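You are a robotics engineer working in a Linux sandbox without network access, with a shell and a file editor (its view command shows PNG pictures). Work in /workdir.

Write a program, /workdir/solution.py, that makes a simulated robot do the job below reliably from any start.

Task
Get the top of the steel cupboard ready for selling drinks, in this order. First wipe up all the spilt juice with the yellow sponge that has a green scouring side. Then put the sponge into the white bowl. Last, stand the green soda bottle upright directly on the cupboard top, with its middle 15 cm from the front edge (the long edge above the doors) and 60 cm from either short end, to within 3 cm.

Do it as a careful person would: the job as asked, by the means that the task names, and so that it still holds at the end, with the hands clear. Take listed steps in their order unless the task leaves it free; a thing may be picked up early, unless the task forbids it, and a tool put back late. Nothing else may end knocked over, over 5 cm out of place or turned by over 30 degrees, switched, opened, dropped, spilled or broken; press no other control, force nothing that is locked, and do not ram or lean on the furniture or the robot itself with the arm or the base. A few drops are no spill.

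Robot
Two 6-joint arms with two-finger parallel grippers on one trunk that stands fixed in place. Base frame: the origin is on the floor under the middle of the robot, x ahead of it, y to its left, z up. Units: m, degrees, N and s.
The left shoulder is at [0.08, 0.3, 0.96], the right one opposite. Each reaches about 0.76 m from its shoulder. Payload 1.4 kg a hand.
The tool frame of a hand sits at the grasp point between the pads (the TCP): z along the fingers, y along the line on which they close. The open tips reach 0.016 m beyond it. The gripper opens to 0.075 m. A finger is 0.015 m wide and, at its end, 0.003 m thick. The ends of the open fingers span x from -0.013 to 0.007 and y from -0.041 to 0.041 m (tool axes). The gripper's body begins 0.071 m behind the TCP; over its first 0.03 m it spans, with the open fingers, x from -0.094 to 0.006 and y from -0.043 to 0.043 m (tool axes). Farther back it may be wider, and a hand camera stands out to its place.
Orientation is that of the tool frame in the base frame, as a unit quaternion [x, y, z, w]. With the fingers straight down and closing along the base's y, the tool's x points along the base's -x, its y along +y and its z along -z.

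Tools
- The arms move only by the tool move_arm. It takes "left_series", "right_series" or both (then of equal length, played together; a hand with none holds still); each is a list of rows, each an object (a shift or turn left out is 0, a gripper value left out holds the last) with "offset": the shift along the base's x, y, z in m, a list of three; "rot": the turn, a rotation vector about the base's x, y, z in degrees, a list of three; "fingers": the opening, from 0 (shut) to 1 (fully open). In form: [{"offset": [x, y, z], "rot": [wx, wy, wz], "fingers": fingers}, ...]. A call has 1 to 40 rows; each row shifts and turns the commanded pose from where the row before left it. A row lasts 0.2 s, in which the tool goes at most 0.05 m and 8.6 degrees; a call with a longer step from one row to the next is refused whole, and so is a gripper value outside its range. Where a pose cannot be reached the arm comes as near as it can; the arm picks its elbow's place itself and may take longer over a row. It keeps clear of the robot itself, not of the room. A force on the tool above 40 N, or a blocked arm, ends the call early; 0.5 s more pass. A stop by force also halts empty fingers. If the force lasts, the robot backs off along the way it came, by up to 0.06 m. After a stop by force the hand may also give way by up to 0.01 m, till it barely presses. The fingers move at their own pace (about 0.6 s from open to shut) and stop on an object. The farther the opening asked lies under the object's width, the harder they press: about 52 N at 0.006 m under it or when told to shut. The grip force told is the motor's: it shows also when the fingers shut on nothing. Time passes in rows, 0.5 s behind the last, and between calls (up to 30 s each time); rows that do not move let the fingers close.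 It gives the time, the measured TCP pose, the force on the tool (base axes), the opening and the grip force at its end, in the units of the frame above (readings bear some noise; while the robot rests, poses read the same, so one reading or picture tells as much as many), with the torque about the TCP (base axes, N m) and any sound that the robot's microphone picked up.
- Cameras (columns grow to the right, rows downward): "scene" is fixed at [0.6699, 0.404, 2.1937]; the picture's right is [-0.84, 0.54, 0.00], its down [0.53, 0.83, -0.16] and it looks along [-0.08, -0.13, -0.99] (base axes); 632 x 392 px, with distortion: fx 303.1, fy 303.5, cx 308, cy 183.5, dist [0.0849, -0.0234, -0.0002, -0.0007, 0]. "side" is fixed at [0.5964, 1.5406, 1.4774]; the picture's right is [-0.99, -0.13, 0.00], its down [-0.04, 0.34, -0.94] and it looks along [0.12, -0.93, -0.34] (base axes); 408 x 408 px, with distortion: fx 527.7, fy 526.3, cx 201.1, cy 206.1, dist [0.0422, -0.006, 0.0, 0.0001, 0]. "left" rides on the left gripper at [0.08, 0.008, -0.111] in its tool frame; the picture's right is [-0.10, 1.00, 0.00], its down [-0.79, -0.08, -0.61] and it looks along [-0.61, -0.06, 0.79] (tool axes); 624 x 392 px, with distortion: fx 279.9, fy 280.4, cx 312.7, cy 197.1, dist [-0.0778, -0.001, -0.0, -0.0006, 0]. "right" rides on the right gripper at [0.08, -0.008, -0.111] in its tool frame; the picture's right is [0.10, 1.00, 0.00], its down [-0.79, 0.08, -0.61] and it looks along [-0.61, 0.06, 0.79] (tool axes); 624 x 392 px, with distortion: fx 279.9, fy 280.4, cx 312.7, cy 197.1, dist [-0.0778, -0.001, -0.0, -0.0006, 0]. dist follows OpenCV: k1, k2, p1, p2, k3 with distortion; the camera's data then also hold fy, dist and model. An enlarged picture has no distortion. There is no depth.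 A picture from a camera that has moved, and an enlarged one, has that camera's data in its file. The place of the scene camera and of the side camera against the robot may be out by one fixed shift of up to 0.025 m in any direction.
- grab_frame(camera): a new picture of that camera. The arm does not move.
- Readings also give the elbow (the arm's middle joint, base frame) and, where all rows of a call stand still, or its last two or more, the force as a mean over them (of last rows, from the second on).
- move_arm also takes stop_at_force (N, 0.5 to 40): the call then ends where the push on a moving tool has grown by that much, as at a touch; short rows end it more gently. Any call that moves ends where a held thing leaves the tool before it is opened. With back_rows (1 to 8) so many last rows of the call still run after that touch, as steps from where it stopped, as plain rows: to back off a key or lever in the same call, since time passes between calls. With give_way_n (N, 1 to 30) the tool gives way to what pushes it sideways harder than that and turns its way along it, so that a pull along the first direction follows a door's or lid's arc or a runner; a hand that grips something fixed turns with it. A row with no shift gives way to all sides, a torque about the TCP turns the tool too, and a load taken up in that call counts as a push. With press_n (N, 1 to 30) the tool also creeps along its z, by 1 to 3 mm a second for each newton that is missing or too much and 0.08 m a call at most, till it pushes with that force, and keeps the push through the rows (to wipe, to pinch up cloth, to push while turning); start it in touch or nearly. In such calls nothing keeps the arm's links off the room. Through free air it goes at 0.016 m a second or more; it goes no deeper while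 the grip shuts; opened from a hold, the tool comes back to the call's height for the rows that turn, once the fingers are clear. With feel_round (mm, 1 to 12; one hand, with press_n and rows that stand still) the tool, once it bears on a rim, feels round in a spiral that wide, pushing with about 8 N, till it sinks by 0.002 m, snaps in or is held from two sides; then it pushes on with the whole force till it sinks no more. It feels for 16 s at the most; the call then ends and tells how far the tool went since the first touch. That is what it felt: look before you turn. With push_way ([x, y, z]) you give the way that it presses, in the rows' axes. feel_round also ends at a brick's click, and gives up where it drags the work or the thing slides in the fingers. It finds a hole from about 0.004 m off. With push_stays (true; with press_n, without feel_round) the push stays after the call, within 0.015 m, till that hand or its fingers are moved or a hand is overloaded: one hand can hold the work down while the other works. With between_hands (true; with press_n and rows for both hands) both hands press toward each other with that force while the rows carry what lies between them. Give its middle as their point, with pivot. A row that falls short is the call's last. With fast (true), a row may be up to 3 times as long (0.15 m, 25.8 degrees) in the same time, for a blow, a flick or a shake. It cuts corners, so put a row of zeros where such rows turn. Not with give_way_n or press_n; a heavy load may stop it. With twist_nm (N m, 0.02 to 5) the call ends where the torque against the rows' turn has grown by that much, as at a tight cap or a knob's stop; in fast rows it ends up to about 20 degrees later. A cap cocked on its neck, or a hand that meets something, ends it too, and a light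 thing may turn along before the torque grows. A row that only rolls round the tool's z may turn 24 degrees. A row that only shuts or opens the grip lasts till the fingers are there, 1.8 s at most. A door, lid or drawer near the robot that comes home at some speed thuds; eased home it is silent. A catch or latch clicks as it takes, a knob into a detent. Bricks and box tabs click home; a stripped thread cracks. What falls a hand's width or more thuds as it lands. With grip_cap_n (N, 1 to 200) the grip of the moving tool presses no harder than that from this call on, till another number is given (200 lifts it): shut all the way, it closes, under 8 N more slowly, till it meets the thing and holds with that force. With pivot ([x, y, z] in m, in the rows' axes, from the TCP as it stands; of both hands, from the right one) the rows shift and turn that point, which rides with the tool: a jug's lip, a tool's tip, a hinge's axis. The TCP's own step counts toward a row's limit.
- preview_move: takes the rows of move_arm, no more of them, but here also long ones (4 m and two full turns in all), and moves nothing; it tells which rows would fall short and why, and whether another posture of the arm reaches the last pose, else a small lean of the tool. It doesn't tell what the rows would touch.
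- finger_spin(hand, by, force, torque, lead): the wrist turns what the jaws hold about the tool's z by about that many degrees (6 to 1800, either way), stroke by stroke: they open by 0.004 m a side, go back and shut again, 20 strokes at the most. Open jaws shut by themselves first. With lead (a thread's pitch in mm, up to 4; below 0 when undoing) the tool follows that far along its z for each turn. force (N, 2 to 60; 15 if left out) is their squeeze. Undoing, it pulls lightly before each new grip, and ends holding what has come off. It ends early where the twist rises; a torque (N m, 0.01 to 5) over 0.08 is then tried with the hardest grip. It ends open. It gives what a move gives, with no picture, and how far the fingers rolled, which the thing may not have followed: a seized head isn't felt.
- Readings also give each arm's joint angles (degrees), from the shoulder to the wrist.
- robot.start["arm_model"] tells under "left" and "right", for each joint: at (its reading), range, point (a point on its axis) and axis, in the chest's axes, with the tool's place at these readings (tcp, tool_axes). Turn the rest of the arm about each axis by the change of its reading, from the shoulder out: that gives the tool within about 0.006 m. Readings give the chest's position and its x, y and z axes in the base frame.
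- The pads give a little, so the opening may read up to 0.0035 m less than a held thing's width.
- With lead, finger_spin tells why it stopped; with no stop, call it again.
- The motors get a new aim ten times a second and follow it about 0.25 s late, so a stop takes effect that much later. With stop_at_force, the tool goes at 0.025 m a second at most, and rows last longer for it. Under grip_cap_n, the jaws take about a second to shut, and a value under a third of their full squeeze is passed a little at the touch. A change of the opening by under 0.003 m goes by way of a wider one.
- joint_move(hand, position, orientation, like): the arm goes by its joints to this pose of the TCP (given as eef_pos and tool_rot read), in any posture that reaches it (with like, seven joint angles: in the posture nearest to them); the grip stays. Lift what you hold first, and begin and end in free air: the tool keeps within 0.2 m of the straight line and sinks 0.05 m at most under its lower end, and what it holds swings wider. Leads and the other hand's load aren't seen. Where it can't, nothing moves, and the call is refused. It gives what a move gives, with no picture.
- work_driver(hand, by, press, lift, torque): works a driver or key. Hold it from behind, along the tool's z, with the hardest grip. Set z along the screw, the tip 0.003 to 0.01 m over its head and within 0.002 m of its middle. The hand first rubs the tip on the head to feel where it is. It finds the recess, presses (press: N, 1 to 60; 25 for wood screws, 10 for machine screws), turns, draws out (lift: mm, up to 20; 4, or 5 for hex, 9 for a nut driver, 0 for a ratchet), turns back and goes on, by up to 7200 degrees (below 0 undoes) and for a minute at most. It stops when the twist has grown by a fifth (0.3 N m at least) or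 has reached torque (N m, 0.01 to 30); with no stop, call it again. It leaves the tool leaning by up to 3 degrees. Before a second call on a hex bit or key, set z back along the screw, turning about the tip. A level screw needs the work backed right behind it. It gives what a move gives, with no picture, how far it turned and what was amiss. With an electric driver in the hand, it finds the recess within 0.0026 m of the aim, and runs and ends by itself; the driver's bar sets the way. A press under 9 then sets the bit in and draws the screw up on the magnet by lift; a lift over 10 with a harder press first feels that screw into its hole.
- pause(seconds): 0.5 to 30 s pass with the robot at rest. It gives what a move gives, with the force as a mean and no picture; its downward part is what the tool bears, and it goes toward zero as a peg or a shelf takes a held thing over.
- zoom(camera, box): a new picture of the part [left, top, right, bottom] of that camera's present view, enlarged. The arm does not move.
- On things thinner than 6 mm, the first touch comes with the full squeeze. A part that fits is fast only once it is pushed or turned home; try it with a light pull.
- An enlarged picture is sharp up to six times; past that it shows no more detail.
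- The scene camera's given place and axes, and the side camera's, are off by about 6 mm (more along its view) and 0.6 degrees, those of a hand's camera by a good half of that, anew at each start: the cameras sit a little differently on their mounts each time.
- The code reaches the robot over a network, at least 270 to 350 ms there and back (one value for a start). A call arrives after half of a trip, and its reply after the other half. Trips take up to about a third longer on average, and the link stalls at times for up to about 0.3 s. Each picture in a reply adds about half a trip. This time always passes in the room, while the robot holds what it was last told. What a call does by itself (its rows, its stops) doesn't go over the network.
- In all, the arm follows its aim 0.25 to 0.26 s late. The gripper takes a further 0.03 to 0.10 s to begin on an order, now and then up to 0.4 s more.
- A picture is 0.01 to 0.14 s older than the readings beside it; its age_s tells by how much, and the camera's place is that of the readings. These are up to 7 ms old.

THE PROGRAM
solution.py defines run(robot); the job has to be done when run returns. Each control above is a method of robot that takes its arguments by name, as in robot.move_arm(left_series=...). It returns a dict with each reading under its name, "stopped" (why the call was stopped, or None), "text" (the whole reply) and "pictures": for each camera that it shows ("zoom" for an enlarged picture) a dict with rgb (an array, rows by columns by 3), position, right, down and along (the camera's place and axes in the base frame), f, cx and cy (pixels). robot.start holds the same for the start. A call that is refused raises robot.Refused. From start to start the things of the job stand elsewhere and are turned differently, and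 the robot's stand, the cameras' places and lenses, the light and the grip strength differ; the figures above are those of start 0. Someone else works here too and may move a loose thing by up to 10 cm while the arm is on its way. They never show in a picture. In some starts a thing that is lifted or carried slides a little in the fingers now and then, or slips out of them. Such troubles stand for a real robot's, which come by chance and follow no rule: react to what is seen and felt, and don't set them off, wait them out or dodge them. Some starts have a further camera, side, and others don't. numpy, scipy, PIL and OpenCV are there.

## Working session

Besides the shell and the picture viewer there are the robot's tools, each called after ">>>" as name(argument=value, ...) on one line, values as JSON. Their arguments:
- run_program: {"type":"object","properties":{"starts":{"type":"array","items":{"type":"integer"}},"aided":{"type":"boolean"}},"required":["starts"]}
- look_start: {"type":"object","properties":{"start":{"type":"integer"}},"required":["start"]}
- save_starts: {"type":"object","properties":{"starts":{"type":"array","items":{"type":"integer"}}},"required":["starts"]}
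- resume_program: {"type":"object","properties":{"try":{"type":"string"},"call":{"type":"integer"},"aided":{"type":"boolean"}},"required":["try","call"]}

Start 0 reads:
t: 0.0
left_eef_pos: [0.3989, 0.2998, 0.8842]
left_tool_rot: [0.004, 1.0, 0.003, 0.004]
left_wrist_force: [0.0, 0.4, -0.5]
left_torque: [0.02, 0.0, 0.03]
left_width: 0.0751
left_grip_force: 0.0
left_joint angles: [0.3, 26.8, 0.0, 93.2, 59.5, 90.4, -0.3]
left_elbow: [0.1992, 0.2965, 1.1969]
right_eef_pos: [0.3993, -0.3026, 0.8841]
right_tool_rot: [-0.001, 1.0, -0.003, 0.003]
right_wrist_force: [0.1, 0.2, -0.6]
right_torque: [0.01, 0.02, 0.02]
right_width: 0.0753
right_grip_force: 0.1
right_joint angles: [-0.3, 26.8, 0.0, 93.2, 59.5, 90.3, -0.3]
right_elbow: [0.196, -0.298, 1.1977]
chest position: [-0.0, 0.0001, 0.96]
chest axes: [[1.0, 0.0, 0.0], [0.0, 1.0, 0.0], [0.0, 0.0, 1.0]]
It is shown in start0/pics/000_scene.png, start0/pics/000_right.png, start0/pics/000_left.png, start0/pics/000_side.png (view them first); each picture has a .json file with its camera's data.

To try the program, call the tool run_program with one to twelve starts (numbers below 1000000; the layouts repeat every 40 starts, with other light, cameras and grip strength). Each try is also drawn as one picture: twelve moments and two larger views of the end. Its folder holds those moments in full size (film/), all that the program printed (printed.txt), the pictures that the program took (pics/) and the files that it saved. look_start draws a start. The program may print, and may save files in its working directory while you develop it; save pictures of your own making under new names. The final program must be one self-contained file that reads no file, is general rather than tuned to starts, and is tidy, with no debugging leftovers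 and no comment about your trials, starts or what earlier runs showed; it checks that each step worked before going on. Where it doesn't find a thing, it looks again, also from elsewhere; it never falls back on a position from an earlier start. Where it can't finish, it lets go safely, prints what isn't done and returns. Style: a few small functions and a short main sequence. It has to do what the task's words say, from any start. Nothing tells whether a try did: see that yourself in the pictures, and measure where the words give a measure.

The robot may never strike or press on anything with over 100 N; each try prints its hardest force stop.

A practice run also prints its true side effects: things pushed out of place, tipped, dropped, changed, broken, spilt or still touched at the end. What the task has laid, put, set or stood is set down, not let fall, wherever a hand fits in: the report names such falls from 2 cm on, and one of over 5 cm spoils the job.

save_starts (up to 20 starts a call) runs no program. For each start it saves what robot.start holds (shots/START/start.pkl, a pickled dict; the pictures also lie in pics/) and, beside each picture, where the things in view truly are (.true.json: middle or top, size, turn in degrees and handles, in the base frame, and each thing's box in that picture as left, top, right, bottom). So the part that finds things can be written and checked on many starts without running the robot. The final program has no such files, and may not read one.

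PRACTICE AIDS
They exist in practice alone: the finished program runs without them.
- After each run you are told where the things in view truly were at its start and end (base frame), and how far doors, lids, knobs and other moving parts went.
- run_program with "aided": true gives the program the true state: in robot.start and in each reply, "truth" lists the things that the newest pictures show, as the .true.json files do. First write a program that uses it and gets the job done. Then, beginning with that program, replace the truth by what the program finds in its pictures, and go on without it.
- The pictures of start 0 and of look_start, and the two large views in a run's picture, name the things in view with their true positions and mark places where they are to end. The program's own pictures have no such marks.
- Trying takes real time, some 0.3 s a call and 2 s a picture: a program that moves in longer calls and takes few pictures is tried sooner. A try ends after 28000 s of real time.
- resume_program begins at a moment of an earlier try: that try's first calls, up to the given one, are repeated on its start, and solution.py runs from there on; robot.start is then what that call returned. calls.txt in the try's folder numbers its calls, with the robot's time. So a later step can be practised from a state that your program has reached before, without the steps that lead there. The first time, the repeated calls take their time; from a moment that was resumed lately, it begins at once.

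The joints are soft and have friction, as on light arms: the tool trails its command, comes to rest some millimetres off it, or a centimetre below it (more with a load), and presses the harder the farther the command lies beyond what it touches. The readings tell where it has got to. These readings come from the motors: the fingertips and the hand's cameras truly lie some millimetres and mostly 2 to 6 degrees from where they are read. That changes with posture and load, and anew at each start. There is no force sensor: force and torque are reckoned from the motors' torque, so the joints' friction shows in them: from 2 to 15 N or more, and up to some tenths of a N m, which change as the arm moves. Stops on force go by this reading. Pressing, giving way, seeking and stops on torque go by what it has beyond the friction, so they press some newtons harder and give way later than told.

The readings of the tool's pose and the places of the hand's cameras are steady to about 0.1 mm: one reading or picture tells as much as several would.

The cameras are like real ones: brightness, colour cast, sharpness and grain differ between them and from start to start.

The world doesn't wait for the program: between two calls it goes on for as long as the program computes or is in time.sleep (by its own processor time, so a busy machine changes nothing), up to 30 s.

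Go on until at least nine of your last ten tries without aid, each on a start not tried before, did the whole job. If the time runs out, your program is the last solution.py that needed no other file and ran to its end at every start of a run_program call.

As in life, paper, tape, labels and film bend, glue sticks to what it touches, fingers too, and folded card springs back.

```bash
cd /workdir; ls -laR . | head -50; cat start0/pics/*.json; nproc; python3 -c "import cv2,scipy,numpy;print(cv2.__version__,scipy.__version__,numpy.__version__)"; python3 --version
```

```text
.:
total 16
drwxr-xr-x  4 agent agent 4096 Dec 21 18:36 .
drwxr-xr-x 22 root  root  4096 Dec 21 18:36 ..
drwxr-xr-x  2 agent agent 4096 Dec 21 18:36 pics
drwxr-xr-x  3 agent agent 4096 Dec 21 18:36 start0

./pics:
total 8
drwxr-xr-x 2 agent agent 4096 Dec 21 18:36 .
drwxr-xr-x 4 agent agent 4096 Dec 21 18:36 ..

./start0:
total 12
drwxr-xr-x 3 agent agent 4096 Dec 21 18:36 .
drwxr-xr-x 4 agent agent 4096 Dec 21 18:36 ..
drwxr-xr-x 2 agent agent 4096 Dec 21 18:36 pics

./start0/pics:
total 1172
drwxr-xr-x 2 agent agent   4096 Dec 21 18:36 .
drwxr-xr-x 3 agent agent   4096 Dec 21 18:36 ..
-rw-r--r-- 1 agent agent    273 Jan  1  1970 000_left.json
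-rw-r--r-- 1 agent agent 282730 Jan  1  1970 000_left.png
-rw-r--r-- 1 agent agent    275 Jan  1  1970 000_right.json
-rw-r--r-- 1 agent agent 290165 Jan  1  1970 000_right.png
-rw-r--r-- 1 agent agent    277 Jan  1  1970 000_scene.json
-rw-r--r-- 1 agent agent 370893 Jan  1  1970 000_scene.png
-rw-r--r-- 1 agent agent    272 Jan  1  1970 000_side.json
-rw-r--r-- 1 agent agent 221531 Jan  1  1970 000_side.png
{"position": [0.3174, 0.307, 0.9945], "right": [0.1061, 0.9944, 0.0082], "down": [0.7821, -0.0885, 0.6169], "along": [0.6142, -0.059, -0.787], "f": 279.9, "cx": 312.7, "cy": 197.1, "fy": 280.4, "dist": [-0.0778, -0.001, -0.0, -0.0006, 0], "model": "radial", "age_s": 0.094}{"position": [0.3174, -0.3101, 0.9946], "right": [-0.0991, 0.9951, -0.0048], "down": [0.7822, 0.0809, 0.6177], "along": [0.615, 0.0574, -0.7864], "f": 279.9, "cx": 312.7, "cy": 197.1, "fy": 280.4, "dist": [-0.0778, -0.001, -0.0, -0.0006, 0], "model": "radial", "age_s": 0.08}{"position": [0.6699, 0.404, 2.1937], "right": [-0.8442, 0.5361, 0.0], "down": [0.5293, 0.8335, -0.1582], "along": [-0.0848, -0.1336, -0.9874], "f": 303.1, "cx": 308.0, "cy": 183.5, "fy": 303.5, "dist": [0.0849, -0.0234, -0.0002, -0.0007, 0], "model": "radial", "age_s": 0.074}{"position": [0.5964, 1.5406, 1.4774], "right": [-0.9916, -0.129, 0.0], "down": [-0.0438, 0.3369, -0.9405], "along": [0.1213, -0.9327, -0.3397], "f": 527.7, "cx": 201.1, "cy": 206.1, "fy": 526.3, "dist": [0.0422, -0.006, 0.0, 0.0001, 0], "model": "radial", "age_s": 0.095}2
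4.12.0 1.16.1 2.3.5
Python 3.13.15
```

View /workdir/start0/pics/000_scene.png

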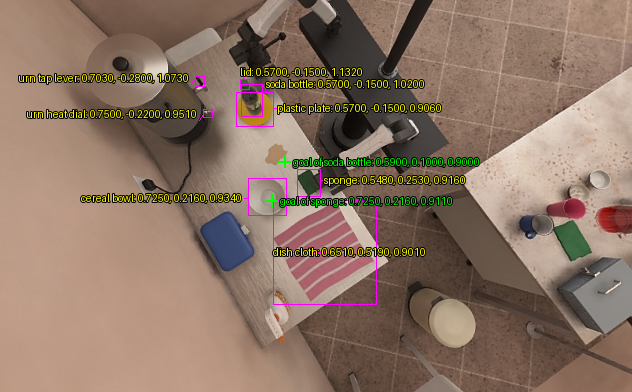

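View /workdir/start0/pics/000_right.png

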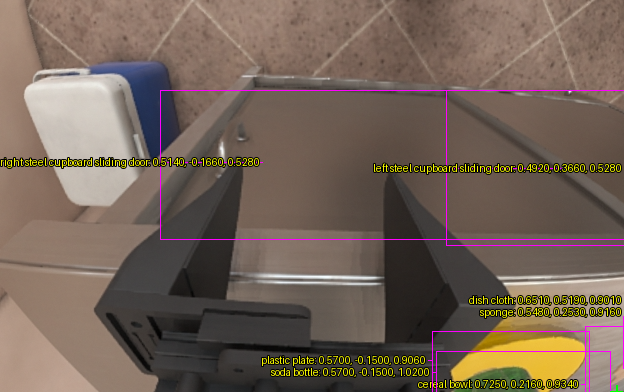

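View /workdir/start0/pics/000_left.png

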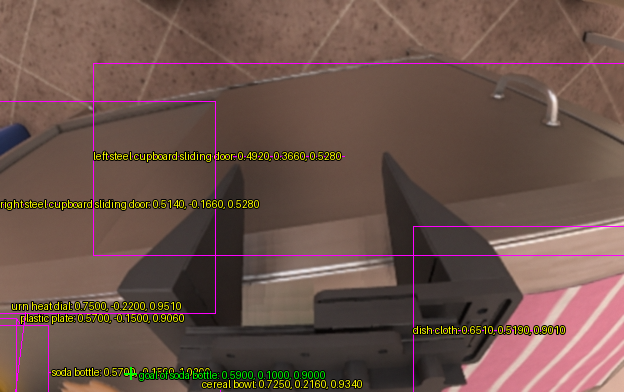

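View /workdir/start0/pics/000_side.png

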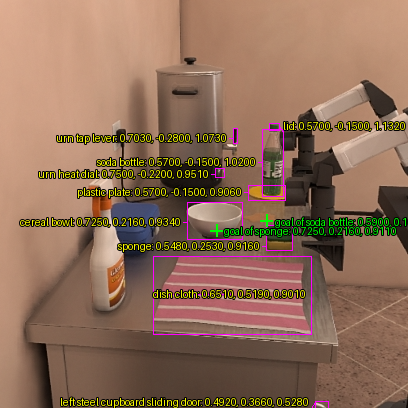

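>>> save_starts(starts=[0,1,2,3,4,5,6,7,8,9,10,11,12,13,14,15,16,17,18,19])

```text
shots/0: start.pkl, pics/000_scene.true.json, pics/000_right.true.json, pics/000_left.true.json, pics/000_side.true.json
shots/1: start.pkl, pics/000_scene.true.json, pics/000_right.true.json, pics/000_left.true.json, pics/000_side.true.json
shots/2: start.pkl, pics/000_scene.true.json, pics/000_right.true.json, pics/000_left.true.json, pics/000_side.true.json
shots/3: start.pkl, pics/000_scene.true.json, pics/000_right.true.json, pics/000_left.true.json, pics/000_side.true.json
shots/4: start.pkl, pics/000_scene.true.json, pics/000_right.true.json, pics/000_left.true.json, pics/000_side.true.json
shots/5: start.pkl, pics/000_scene.true.json, pics/000_right.true.json, pics/000_left.true.json, pics/000_side.true.json
shots/6: start.pkl, pics/000_scene.true.json, pics/000_right.true.json, pics/000_left.true.json, pics/000_side.true.json
shots/7: start.pkl, pics/000_scene.true.json, pics/000_right.true.json, pics/000_left.true.json, pics/000_side.true.json
shots/8: start.pkl, pics/000_scene.true.json, pics/000_right.true.json, pics/000_left.true.json, pics/000_side.true.json
shots/9: start.pkl, pics/000_scene.true.json, pics/000_right.true.json, pics/000_left.true.json, pics/000_side.true.json
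shots/10: start.pkl, pics/000_scene.true.json, pics/000_right.true.json, pics/000_left.true.json, pics/000_side.true.json
shots/11: start.pkl, pics/000_scene.true.json, pics/000_right.true.json, pics/000_left.true.json, pics/000_side.true.json
shots/12: start.pkl, pics/000_scene.true.json, pics/000_right.true.json, pics/000_left.true.json, pics/000_side.true.json
shots/13: start.pkl, pics/000_scene.true.json, pics/000_right.true.json, pics/000_left.true.json, pics/000_side.true.json
shots/14: start.pkl, pics/000_scene.true.json, pics/000_right.true.json, pics/000_left.true.json, pics/000_side.true.json
shots/15: start.pkl, pics/000_scene.true.json, pics/000_right.true.json, pics/000_left.true.json, pics/000_side.true.json
shots/16: start.pkl, pics/000_scene.true.json, pics/000_right.true.json, pics/000_left.true.json, pics/000_side.true.json
shots/17: start.pkl, pics/000_scene.true.json, pics/000_right.true.json, pics/000_left.true.json, pics/000_side.true.json
shots/18: start.pkl, pics/000_scene.true.json, pics/000_right.true.json, pics/000_left.true.json, pics/000_side.true.json
shots/19: start.pkl, pics/000_scene.true.json, pics/000_right.true.json, pics/000_left.true.json, pics/000_side.true.json
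```

```bash
cd /workdir; ls shots/0 shots/0/pics; cat shots/0/pics/000_scene.true.json; echo; python3 -c "
import pickle
d=pickle.load(open('shots/0/start.pkl','rb'))
for k,v in d.items():
    if k=='pictures':
        for c,p in v.items():
            print(c,{a:(b.shape if hasattr(b,'shape') and a=='rgb' else b) for a,b in p.items()})
    else: print(k,':',v)
"
```

```text
shots/0:
pics
start.pkl

shots/0/pics:
000_left.json
000_left.png
000_left.true.json
000_right.json
000_right.png
000_right.true.json
000_scene.json
000_scene.png
000_scene.true.json
000_side.json
000_side.png
000_side.true.json
{"time_s": 0.0, "things": [{"name": "sponge", "centre": [0.548, 0.253, 0.916], "corners": [[0.519, 0.299, 0.903], [0.517, 0.209, 0.917], [0.577, 0.207, 0.903], [0.579, 0.297, 0.903]], "top_z": 0.932, "box": [297, 169, 320, 196]}, {"name": "cereal bowl", "centre": [0.725, 0.216, 0.934], "size": [0.15, 0.148, 0.068], "yaw": -179.0, "tilt": 0, "foot_top_z": [0.9, 0.968], "box": [248, 178, 286, 215]}, {"name": "soda bottle", "centre": [0.57, -0.15, 1.02], "size": [0.066, 0.066, 0.233], "yaw": 0.0, "tilt": 0, "foot_top_z": [0.904, 1.137], "box": [241, 84, 262, 116]}, {"name": "steel cupboard top", "top": [0.742, 0.1, 0.9], "size": [1.19, 0.576], "yaw": -90.0}, {"name": "plastic plate", "centre": [0.57, -0.15, 0.906], "size": [0.156, 0.152, 0.013], "yaw": 0.0, "tilt": 0, "foot_top_z": [0.9, 0.913], "box": [236, 92, 273, 126]}, {"name": "dish cloth", "centre": [0.651, 0.519, 0.901], "corners": [[0.799, 0.669, 0.903], [0.496, 0.678, 0.901], [0.493, 0.375, 0.902], [0.797, 0.367, 0.901]], "top_z": 0.903, "box": [273, 200, 376, 304]}, {"name": "lid", "centre": [0.57, -0.15, 1.132], "size": [0.032, 0.032, 0.016], "yaw": 0.0, "tilt": 0, "foot_top_z": [1.124, 1.14], "box": [240, 79, 249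, 89]}, {"name": "urn tap lever", "centre": [0.703, -0.28, 1.073], "handles": [[0.703, -0.28, 1.086]], "moves": "turns", "axis": [0.0, -1.0, 0.0], "pivot": [0.703, -0.28, 1.048], "now": 0.0, "shut_open": [0.0, 60.0], "box": [195, 76, 204, 86]}, {"name": "urn heat dial", "centre": [0.75, -0.22, 0.951], "handles": [[0.752, -0.221, 0.951]], "moves": "turns", "axis": [-0.88, 0.48, 0.0], "pivot": [0.759, -0.225, 0.951], "now": 180.0, "shut_open": [180.0, 0.0], "box": [203, 109, 212, 117]}, {"name": "left steel cupboard sliding door", "centre": [0.492, 0.366, 0.528], "handles": [[0.444, 0.61, 0.63]], "moves": "slides", "axis": [0.0, -1.0, 0.0], "now": 0.0, "shut_open": [0.0, 0.44]}, {"name": "right steel cupboard sliding door", "centre": [0.514, -0.166, 0.528], "handles": [[0.466, -0.41, 0.63]], "moves": "slides", "axis": [0.0, 1.0, 0.0], "now": 0.0, "shut_open": [0.0, 0.44]}]}
stopped : None
text : t: 0.0
left_eef_pos: [0.3989, 0.2998, 0.8842]
left_tool_rot: [0.004, 1.0, 0.003, 0.004]
left_wrist_force: [0.0, 0.4, -0.5]
left_torque: [0.02, 0.0, 0.03]
left_width: 0.0751
left_grip_force: 0.0
left_joint angles: [0.3, 26.8, 0.0, 93.2, 59.5, 90.4, -0.3]
left_elbow: [0.1992, 0.2965, 1.1969]
right_eef_pos: [0.3993, -0.3026, 0.8841]
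right_tool_rot: [-0.001, 1.0, -0.003, 0.003]
right_wrist_force: [0.1, 0.2, -0.6]
right_torque: [0.01, 0.02, 0.02]
right_width: 0.0753
right_grip_force: 0.1
right_joint angles: [-0.3, 26.8, 0.0, 93.2, 59.5, 90.3, -0.3]
right_elbow: [0.196, -0.298, 1.1977]
chest position: [-0.0, 0.0001, 0.96]
chest axes: [[1.0, 0.0, 0.0], [0.0, 1.0, 0.0], [0.0, 0.0, 1.0]]
t : 0.0
left_eef_pos : [0.3989, 0.2998, 0.8842]
left_tool_rot : [0.004, 1.0, 0.003, 0.004]
left_wrist_force : [0.0, 0.4, -0.5]
left_torque : [0.02, 0.0, 0.03]
left_width : 0.0751
left_grip_force : 0.0
left_joint angles : [0.3, 26.8, 0.0, 93.2, 59.5, 90.4, -0.3]
left_elbow : [0.1992, 0.2965, 1.1969]
right_eef_pos : [0.3993, -0.3026, 0.8841]
right_tool_rot : [-0.001, 1.0, -0.003, 0.003]
right_wrist_force : [0.1, 0.2, -0.6]
right_torque : [0.01, 0.02, 0.02]
right_width : 0.0753
right_grip_force : 0.1
right_joint angles : [-0.3, 26.8, 0.0, 93.2, 59.5, 90.3, -0.3]
right_elbow : [0.196, -0.298, 1.1977]
chest position : [-0.0, 0.0001, 0.96]
chest axes : [[1.0, 0.0, 0.0], [0.0, 1.0, 0.0], [0.0, 0.0, 1.0]]
scene {'position': array([0.6699, 0.404 , 2.1937]), 'right': array([-0.8442,  0.5361,  0.    ]), 'down': array([ 0.5293,  0.8335, -0.1582]), 'along': array([-0.0848, -0.1336, -0.9874]), 'f': 303.1, 'cx': 308.0, 'cy': 183.5, 'fy': 303.5, 'dist': array([ 0.0849, -0.0234, -0.0002, -0.0007,  0.    ]), 'model': 'radial', 'age_s': 0.074, 'rgb': (392, 632, 3)}
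right {'position': array([ 0.3174, -0.3101,  0.9946]), 'right': array([-0.0991,  0.9951, -0.0048]), 'down': array([0.7822, 0.0809, 0.6177]), 'along': array([ 0.615 ,  0.0574, -0.7864]), 'f': 279.9, 'cx': 312.7, 'cy': 197.1, 'fy': 280.4, 'dist': array([-0.0778, -0.001 , -0.    , -0.0006,  0.    ]), 'model': 'radial', 'age_s': 0.08, 'rgb': (392, 624, 3)}
left {'position': array([0.3174, 0.307 , 0.9945]), 'right': array([0.1061, 0.9944, 0.0082]), 'down': array([ 0.7821, -0.0885,  0.6169]), 'along': array([ 0.6142, -0.059 , -0.787 ]), 'f': 279.9, 'cx': 312.7, 'cy': 197.1, 'fy': 280.4, 'dist': array([-0.0778, -0.001 , -0.    , -0.0006,  0.    ]), 'model': 'radial', 'age_s': 0.094, 'rgb': (392, 624, 3)}
side {'position': array([0.5964, 1.5406, 1.4774]), 'right': array([-0.9916, -0.129 ,  0.    ]), 'down': array([-0.0438,  0.3369, -0.9405]), 'along': array([ 0.1213, -0.9327, -0.3397]), 'f': 527.7, 'cx': 201.1, 'cy': 206.1, 'fy': 526.3, 'dist': array([ 0.0422, -0.006 ,  0.    ,  0.0001,  0.    ]), 'model': 'radial', 'age_s': 0.095, 'rgb': (408, 408, 3)}
arm_model : {'left': {'at': [0.27, 26.82, 0.0, 93.23, 59.53, 90.4, -0.26], 'range': [[-148.0, 173.0], [-88.0, 118.0], [0.0, 0.0], [2.0, 175.0], [-88.0, 88.0], [2.0, 178.0], [-118.0, 118.0]], 'point': [[0.06, 0.3, -0.0409], [0.08, 0.2999, 0.0], [0.08, 0.2999, 0.0], [0.1991, 0.2993, 0.2356], [0.4412, 0.2982, 0.1648], [0.4813, 0.298, 0.0911], [0.442, 0.2985, 0.0555]], 'axis': [[0.0, 0.0, -1.0], [0.0047, 1.0, 0.0], [0.0, 0.0, 0.0], [0.0047, 1.0, 0.0], [0.0047, 1.0, 0.0], [1.0, -0.0047, 0.0071], [-0.0071, -0.0069, 1.0]], 'slides': [False, False, False, False, False, False, False], 'tcp': [0.3989, 0.2998, -0.0758], 'tool_axes': [[-0.9999, 0.0093, -0.0071], [0.0092, 0.9999, 0.007], [0.0071, 0.0069, -1.0]]}, 'right': {'at': [-0.25, 26.84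, 0.0, 93.23, 59.49, 90.27, -0.32], 'range': [[-148.0, 173.0], [-88.0, 118.0], [0.0, 0.0], [2.0, 175.0], [-88.0, 88.0], [2.0, 178.0], [-118.0, 118.0]], 'point': [[0.06, -0.3, -0.0409], [0.08, -0.3001, 0.0], [0.08, -0.3001, 0.0], [0.1992, -0.3006, 0.2356], [0.4413, -0.3017, 0.1647], [0.4813, -0.3019, 0.091], [0.4421, -0.3019, 0.0554]], 'axis': [[0.0, 0.0, 1.0], [0.0044, 1.0, 0.0], [0.0, 0.0, 0.0], [0.0044, 1.0, 0.0], [0.0044, 1.0, 0.0], [-1.0, 0.0044, -0.0077], [0.0076, -0.0047, -1.0]], 'slides': [False, False, False, False, False, False, False], 'tcp': [0.3991, -0.3025, -0.0759], 'tool_axes': [[-1.0, -0.0012, -0.0076], [-0.0012, 1.0, -0.0047], [0.0076, -0.0047, -1.0]]}}
```

>>> save_starts(starts=[20,21,22,23,24,25,26,27,28,29,30,31,32,33,34,35,36,37,38,39])

```text
shots/20: start.pkl, pics/000_scene.true.json, pics/000_right.true.json, pics/000_left.true.json, pics/000_side.true.json
shots/21: start.pkl, pics/000_scene.true.json, pics/000_right.true.json, pics/000_left.true.json, pics/000_side.true.json
shots/22: start.pkl, pics/000_scene.true.json, pics/000_right.true.json, pics/000_left.true.json, pics/000_side.true.json
shots/23: start.pkl, pics/000_scene.true.json, pics/000_right.true.json, pics/000_left.true.json, pics/000_side.true.json
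shots/24: start.pkl, pics/000_scene.true.json, pics/000_right.true.json, pics/000_left.true.json, pics/000_side.true.json
shots/25: start.pkl, pics/000_scene.true.json, pics/000_right.true.json, pics/000_left.true.json, pics/000_side.true.json
shots/26: start.pkl, pics/000_scene.true.json, pics/000_right.true.json, pics/000_left.true.json, pics/000_side.true.json
shots/27: start.pkl, pics/000_scene.true.json, pics/000_right.true.json, pics/000_left.true.json, pics/000_side.true.json
shots/28: start.pkl, pics/000_scene.true.json, pics/000_right.true.json, pics/000_left.true.json, pics/000_side.true.json
shots/29: start.pkl, pics/000_scene.true.json, pics/000_right.true.json, pics/000_left.true.json, pics/000_side.true.json
shots/30: start.pkl, pics/000_scene.true.json, pics/000_right.true.json, pics/000_left.true.json, pics/000_side.true.json
shots/31: start.pkl, pics/000_scene.true.json, pics/000_right.true.json, pics/000_left.true.json, pics/000_side.true.json
shots/32: start.pkl, pics/000_scene.true.json, pics/000_right.true.json, pics/000_left.true.json, pics/000_side.true.json
shots/33: start.pkl, pics/000_scene.true.json, pics/000_right.true.json, pics/000_left.true.json, pics/000_side.true.json
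shots/34: start.pkl, pics/000_scene.true.json, pics/000_right.true.json, pics/000_left.true.json, pics/000_side.true.json
shots/35: start.pkl, pics/000_scene.true.json, pics/000_right.true.json, pics/000_left.true.json, pics/000_side.true.json
shots/36: start.pkl, pics/000_scene.true.json, pics/000_right.true.json, pics/000_left.true.json, pics/000_side.true.json
shots/37: start.pkl, pics/000_scene.true.json, pics/000_right.true.json, pics/000_left.true.json, pics/000_side.true.json
shots/38: start.pkl, pics/000_scene.true.json, pics/000_right.true.json, pics/000_left.true.json, pics/000_side.true.json
shots/39: start.pkl, pics/000_scene.true.json, pics/000_right.true.json, pics/000_left.true.json, pics/000_side.true.json
```

```bash
cd /workdir; mkdir -p dev; cat > dev/tab.py <<'E'
import json,pickle,glob,numpy as np,os
for s in sorted(int(x) for x in os.listdir('shots')):
    d=pickle.load(open(f'shots/{s}/start.pkl','rb'))
    T={}
    for c in d['pictures']:
        for t in json.load(open(f'shots/{s}/pics/000_{c}.true.json'))['things']: T.setdefault(t['name'],t)
    sc=d['pictures']['scene']
    print(s,list(d['pictures']),sc['position'],sc['rgb'].shape,sc['f'],d['left_eef_pos'],d['right_eef_pos'])
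    for n,t in T.items():
        if 'door' in n or n=='lid':continue
        print('    ',n,t.get('centre',t.get('top')),t.get('size'),t.get('yaw'), t.get('corners') if n=='sponge' else '')
E
python3 dev/tab.py | head -150
```

```text
0 ['scene', 'right', 'left', 'side'] [0.6699 0.404  2.1937] (392, 632, 3) 303.1 [0.3989, 0.2998, 0.8842] [0.3993, -0.3026, 0.8841]
     sponge [0.548, 0.253, 0.916] None None [[0.519, 0.299, 0.903], [0.517, 0.209, 0.917], [0.577, 0.207, 0.903], [0.579, 0.297, 0.903]]
     cereal bowl [0.725, 0.216, 0.934] [0.15, 0.148, 0.068] -179.0 
     soda bottle [0.57, -0.15, 1.02] [0.066, 0.066, 0.233] 0.0 
     steel cupboard top [0.742, 0.1, 0.9] [1.19, 0.576] -90.0 
     plastic plate [0.57, -0.15, 0.906] [0.156, 0.152, 0.013] 0.0 
     dish cloth [0.651, 0.519, 0.901] None None 
     urn tap lever [0.703, -0.28, 1.073] None None 
     urn heat dial [0.75, -0.22, 0.951] None None 
1 ['scene', 'right', 'left', 'side'] [ 0.59   -0.041   2.2341] (392, 632, 3) 287.4 [0.2718, 0.5878, 0.8851] [0.3959, -0.3026, 0.8843]
     sponge [0.55, 0.343, 0.916] None None [[0.578, 0.389, 0.929], [0.518, 0.386, 0.903], [0.522, 0.297, 0.903], [0.582, 0.3, 0.903]]
     cereal bowl [0.828, 0.263, 0.934] [0.15, 0.148, 0.068] 2.0 
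     soda bottle [0.62, -0.1, 1.02] [0.066, 0.066, 0.233] 0.0 
     steel cupboard top [0.792, 0.15, 0.9] [1.19, 0.576] -90.0 
     plastic plate [0.62, -0.1, 0.906] [0.156, 0.152, 0.013] 0.0 
     urn tap lever [0.753, -0.23, 1.073] None None 
     dish cloth [0.701, 0.569, 0.901] None None 
     urn heat dial [0.8, -0.17, 0.951] None None 
2 ['scene', 'right', 'left', 'side'] [0.8299 0.0469 2.2134] (392, 632, 3) 543.2 [0.3983, 0.3003, 0.8855] [0.3974, -0.2976, 0.8846]
     sponge [0.581, 0.319, 0.916] None None [[0.578, 0.373, 0.903], [0.533, 0.295, 0.903], [0.584, 0.265, 0.903], [0.629, 0.343, 0.929]]
     cereal bowl [0.757, 0.272, 0.934] [0.15, 0.148, 0.068] -98.0 
     soda bottle [0.57, -0.1, 1.02] [0.066, 0.066, 0.233] 0.0 
     steel cupboard top [0.742, 0.15, 0.9] [1.19, 0.576] -90.0 
     plastic plate [0.57, -0.1, 0.906] [0.156, 0.152, 0.013] 0.0 
     urn tap lever [0.703, -0.23, 1.073] None None 
     dish cloth [0.651, 0.569, 0.901] None None 
     urn heat dial [0.75, -0.17, 0.951] None None 
3 ['scene', 'right', 'left', 'side'] [ 7.1980e-01 -1.8000e-03  2.2393e+00] (392, 632, 3) 361.0 [0.3974, 0.2986, 0.8859] [0.3977, -0.3027, 0.8841]
     sponge [0.519, 0.215, 0.916] None None [[0.486, 0.257, 0.929], [0.467, 0.2, 0.903], [0.552, 0.173, 0.903], [0.571, 0.23, 0.903]]
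     cereal bowl [0.779, 0.161, 0.934] [0.15, 0.148, 0.068] -95.0 
     soda bottle [0.57, -0.2, 1.02] [0.066, 0.066, 0.233] 0.0 
     steel cupboard top [0.742, 0.05, 0.9] [1.19, 0.576] -90.0 
     plastic plate [0.57, -0.2, 0.906] [0.156, 0.152, 0.013] 0.0 
     dish cloth [0.651, 0.469, 0.901] None None 
     urn tap lever [0.703, -0.33, 1.073] None None 
     urn heat dial [0.75, -0.27, 0.951] None None 
4 ['scene', 'right', 'left', 'side'] [0.5449 0.0285 2.2262] (392, 632, 3) 405.0 [0.3974, 0.2998, 0.8852] [0.3985, -0.2975, 0.8847]
     sponge [0.548, 0.26, 0.916] None None [[0.565, 0.311, 0.903], [0.507, 0.295, 0.903], [0.531, 0.209, 0.917], [0.589, 0.225, 0.903]]
     cereal bowl [0.755, 0.201, 0.934] [0.15, 0.148, 0.068] 89.0 
     soda bottle [0.57, -0.15, 1.02] [0.066, 0.066, 0.233] 0.0 
     steel cupboard top [0.742, 0.1, 0.9] [1.19, 0.576] -90.0 
     plastic plate [0.57, -0.15, 0.906] [0.156, 0.152, 0.013] 0.0 
     dish cloth [0.651, 0.519, 0.901] None None 
     urn tap lever [0.703, -0.28, 1.073] None None 
     urn heat dial [0.75, -0.22, 0.951] None None 
5 ['scene', 'right', 'left', 'side'] [0.8711 0.217  2.2145] (392, 632, 3) 349.0 [0.2948, 0.5658, 0.8899] [0.3976, -0.2974, 0.8845]
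     sponge [0.522, 0.316, 0.916] None None [[0.489, 0.358, 0.903], [0.47, 0.301, 0.903], [0.555, 0.274, 0.917], [0.574, 0.331, 0.903]]
     cereal bowl [0.752, 0.089, 0.934] [0.15, 0.148, 0.068] 1.0 
     soda bottle [0.57, -0.15, 1.02] [0.066, 0.066, 0.233] 0.0 
     steel cupboard top [0.742, 0.1, 0.9] [1.19, 0.576] -90.0 
     plastic plate [0.57, -0.15, 0.906] [0.156, 0.152, 0.013] 0.0 
     urn tap lever [0.703, -0.28, 1.073] None None 
     dish cloth [0.651, 0.519, 0.901] None None 
     urn heat dial [0.75, -0.22, 0.951] None None 
6 ['scene', 'right', 'left', 'side'] [0.7264 0.0235 2.232 ] (392, 632, 3) 434.5 [0.3971, 0.3006, 0.8854] [0.3969, -0.3007, 0.8841]
     sponge [0.542, 0.212, 0.916] None None [[0.562, 0.262, 0.903], [0.488, 0.211, 0.903], [0.522, 0.162, 0.917], [0.596, 0.213, 0.929]]
     cereal bowl [0.766, 0.222, 0.934] [0.15, 0.148, 0.068] 179.0 
     soda bottle [0.57, -0.15, 1.02] [0.066, 0.066, 0.233] 0.0 
     steel cupboard top [0.742, 0.1, 0.9] [1.19, 0.576] -90.0 
     plastic plate [0.57, -0.15, 0.906] [0.156, 0.152, 0.013] 0.0 
     dish cloth [0.651, 0.519, 0.901] None None 
     urn tap lever [0.703, -0.28, 1.073] None None 
     urn heat dial [0.75, -0.22, 0.951] None None 
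7 ['scene', 'right', 'left', 'side'] [0.7729 0.0982 2.2246] (392, 632, 3) 317.7 [0.397, 0.2994, 0.8847] [0.3966, -0.3012, 0.8846]
     sponge [0.61, 0.17, 0.916] None None [[0.57, 0.206, 0.903], [0.561, 0.147, 0.903], [0.65, 0.134, 0.917], [0.659, 0.193, 0.903]]
     cereal bowl [0.754, 0.145, 0.934] [0.15, 0.148, 0.068] -93.0 
     soda bottle [0.57, -0.2, 1.02] [0.066, 0.066, 0.233] 0.0 
     steel cupboard top [0.742, 0.05, 0.9] [1.19, 0.576] -90.0 
     plastic plate [0.57, -0.2, 0.906] [0.156, 0.152, 0.013] 0.0 
     dish cloth [0.651, 0.469, 0.901] None None 
     urn tap lever [0.703, -0.33, 1.073] None None 
     urn heat dial [0.75, -0.27, 0.951] None None 
8 ['scene', 'right', 'left', 'side'] [ 0.5096 -0.0718  2.2012] (392, 632, 3) 302.8 [0.398, 0.3031, 0.8853] [0.3969, -0.3006, 0.8844]
     sponge [0.603, 0.264, 0.916] None None [[0.642, 0.301, 0.903], [0.554, 0.286, 0.903], [0.564, 0.227, 0.903], [0.652, 0.242, 0.917]]
     cereal bowl [0.809, 0.237, 0.934] [0.15, 0.148, 0.068] 52.0 
     soda bottle [0.62, -0.15, 1.02] [0.066, 0.066, 0.233] 0.0 
     steel cupboard top [0.792, 0.1, 0.9] [1.19, 0.576] -90.0 
     plastic plate [0.62, -0.15, 0.906] [0.156, 0.152, 0.013] 0.0 
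     dish cloth [0.701, 0.519, 0.901] None None 
     urn tap lever [0.753, -0.28, 1.073] None None 
     urn heat dial [0.8, -0.22, 0.951] None None 
9 ['scene', 'right', 'left', 'side'] [ 0.7061 -0.1403  2.2021] (392, 632, 3) 408.7 [0.277, 0.5792, 0.8894] [0.3977, -0.3003, 0.8845]
     sponge [0.561, 0.354, 0.916] None None [[0.576, 0.406, 0.903], [0.519, 0.388, 0.917], [0.546, 0.302, 0.929], [0.603, 0.32, 0.903]]
     cereal bowl [0.791, 0.111, 0.934] [0.15, 0.148, 0.068] -96.0 
     soda bottle [0.57, -0.1, 1.02] [0.066, 0.066, 0.233] 0.0 
     steel cupboard top [0.742, 0.15, 0.9] [1.19, 0.576] -90.0 
     plastic plate [0.57, -0.1, 0.906] [0.156, 0.152, 0.013] 0.0 
     urn tap lever [0.703, -0.23, 1.073] None None 
     dish cloth [0.651, 0.569, 0.901] None None 
     urn heat dial [0.75, -0.17, 0.951] None None 
10 ['scene', 'right', 'left', 'side'] [ 0.4931 -0.0437  2.2055] (392, 632, 3) 312.0 [0.3981, 0.2985, 0.8863] [0.3964, -0.3024, 0.8844]
     sponge [0.646, 0.325, 0.916] None None [[0.69, 0.356, 0.903], [0.601, 0.354, 0.917], [0.602, 0.294, 0.903], [0.691, 0.296, 0.903]]
     cereal bowl [0.783, 0.046, 0.934] [0.15, 0.148, 0.068] 97.0 
     soda bottle [0.57, -0.15, 1.02] [0.066, 0.066, 0.233] 0.0 
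     steel cupboard top [0.742, 0.1, 0.9] [1.19, 0.576] -90.0 
     plastic plate [0.57, -0.15, 0.906] [0.156, 0.152, 0.013] 0.0 
     dish cloth [0.651, 0.519, 0.901] None None 
     urn tap lever [0.703, -0.28, 1.073] None None 
     urn heat dial [0.75, -0.22, 0.951] None None 
11 ['scene', 'right', 'left', 'side'] [ 0.3344 -0.1621  2.1457] (392, 632, 3) 397.2 [0.3967, 0.2977, 0.8863] [0.3977, -0.3001, 0.8852]
     sponge [0.688, 0.298, 0.916] None None [[0.672, 0.349, 0.917], [0.647, 0.264, 0.929], [0.704, 0.247, 0.917], [0.729, 0.332, 0.903]]
     cereal bowl [0.75, 0.042, 0.934] [0.15, 0.148, 0.068] -78.0 
     soda bottle [0.57, -0.15, 1.02] [0.066, 0.066, 0.233] 0.0 
     steel cupboard top [0.742, 0.1, 0.9] [1.19, 0.576] -90.0 
     plastic plate [0.57, -0.15, 0.906] [0.156, 0.152, 0.013] 0.0 
     dish cloth [0.651, 0.519, 0.901] None None 
     urn tap lever [0.703, -0.28, 1.073] None None 
     urn heat dial [0.75, -0.22, 0.951] None None 
12 ['scene', 'right', 'left', 'side'] [ 0.5039 -0.0221  2.2021] (392, 632, 3) 309.0 [0.398, 0.3, 0.8853] [0.3971, -0.3028, 0.8842]
     sponge [0.611, 0.243, 0.916] None None [[0.624, 0.295, 0.903], [0.558, 0.235, 0.903], [0.598, 0.191, 0.903], [0.664, 0.251, 0.917]]
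     cereal bowl [0.785, 0.241, 0.934] [0.15, 0.148, 0.068] -5.0 
     soda bottle [0.57, -0.1, 1.02] [0.066, 0.066, 0.233] 0.0 
     steel cupboard top [0.742, 0.15, 0.9] [1.19, 0.576] -90.0 
     plastic plate [0.57, -0.1, 0.906] [0.156, 0.152, 0.013] 0.0 
     urn tap lever [0.703, -0.23, 1.073] None None 
     dish cloth [0.651, 0.569, 0.901] None None 
     urn heat dial [0.75, -0.17, 0.951] None None 
13 ['scene', 'right', 'left', 'side'] [ 0.3102 -0.1524  2.1393] (392, 632, 3) 419.8 [0.3977, 0.3, 0.8854] [0.398, -0.2977, 0.8845]
     sponge [0.641, 0.286, 0.916] None None [[0.678, 0.325, 0.903], [0.59, 0.305, 0.903], [0.604, 0.247, 0.903], [0.691, 0.267, 0.917]]
     cereal bowl [0.768, 0.098, 0.934] [0.15, 0.148, 0.068] -9.0 
     soda bottle [0.57, -0.15, 1.02] [0.066, 0.066, 0.233] 0.0 
     steel cupboard top [0.742, 0.1, 0.9] [1.19, 0.576] -90.0 
     plastic plate [0.57, -0.15, 0.906] [0.156, 0.152, 0.013] 0.0 
     dish cloth [0.651, 0.519, 0.901] None None 
     urn tap lever [0.703, -0.28, 1.073] None None 
     urn heat dial [0.75, -0.22, 0.951] None None 
14 ['scene', 'right', 'left', 'side'] [ 0.7352 -0.3335  2.1594] (392, 632, 3) 455.0 [0.3964, 0.2982, 0.8871] [0.3984, -0.2973, 0.8843]
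     sponge [0.501, 0.226, 0.916] None None [[0.492, 0.28, 0.929], [0.455, 0.198, 0.903], [0.509, 0.173, 0.904], [0.547, 0.255, 0.903]]
     cereal bowl [0.754, 0.114, 0.934] [0.15, 0.148, 0.068] -13.0 
     soda bottle [0.57, -0.15, 1.02] [0.066, 0.066, 0.233] 0.0 
     steel cupboard top [0.742, 0.1, 0.9] [1.19, 0.576] -90.0 
     plastic plate [0.57, -0.15, 0.906] [0.156, 0.152, 0.013] 0.0 
     dish cloth [0.651, 0.519, 0.901] None None 
     urn tap lever [0.703, -0.28, 1.073] None None 
     urn heat dial [0.75, -0.22, 0.951] None None 
15 ['scene', 'right', 'left', 'side'] [0.5858 0.0208 2.2187] (392, 632, 3) 324.0 [0.399, 0.3006, 0.8883] [0.3958, -0.2979, 0.8866]
     sponge [0.722, 0.347, 0.916] None None [[0.679, 0.379, 0.903], [0.676, 0.319, 0.903], [0.765, 0.315, 0.917], [0.768, 0.375, 0.903]]
     cereal bowl [0.786, 0.181, 0.934] [0.15, 0.148, 0.068] 86.0 
     soda bottle [0.57, -0.1, 1.02] [0.066, 0.066, 0.233] 0.0 
     steel cupboard top [0.742, 0.15, 0.9] [1.19, 0.576] -90.0 
     plastic plate [0.57, -0.1, 0.906] [0.156, 0.152, 0.013] 0.0 
     urn tap lever [0.703, -0.23, 1.073] None None 
     dish cloth [0.651, 0.569, 0.901] None None 
     urn heat dial [0.75, -0.17, 0.951] None None 
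16 ['scene', 'right', 'left', 'side'] [0.6553 0.4945 2.1576] (392, 632, 3) 345.3 [0.3984, 0.2995, 0.8854] [0.3977, -0.3028, 0.8845]
     sponge [0.505, 0.135, 0.916] None None [[0.476, 0.181, 0.903], [0.474, 0.091, 0.917], [0.534, 0.089, 0.903], [0.536, 0.179, 0.903]]
     cereal bowl [0.732, 0.163, 0.934] [0.15, 0.148, 0.068] 168.0 
     soda bottle [0.57, -0.2, 1.02] [0.066, 0.066, 0.233] 0.0 
     steel cupboard top [0.742, 0.05, 0.9] [1.19, 0.576] -90.0 
     plastic plate [0.57, -0.2, 0.906] [0.156, 0.152, 0.013] 0.0 Traceback (most recent call last):
  File "/workdir/dev/tab.py", line 8, in <module>
    print(s,list(d['pictures']),sc['position'],sc['rgb'].shape,sc['f'],d['left_eef_pos'],d['right_eef_pos'])
    ~~~~~^^^^^^^^^^^^^^^^^^^^^^^^^^^^^^^^^^^^^^^^^^^^^^^^^^^^^^^^^^^^^^^^^^^^^^^^^^^^^^^^^^^^^^^^^^^^^^^^^^^
BrokenPipeError: [Errno 32] Broken pipe
```

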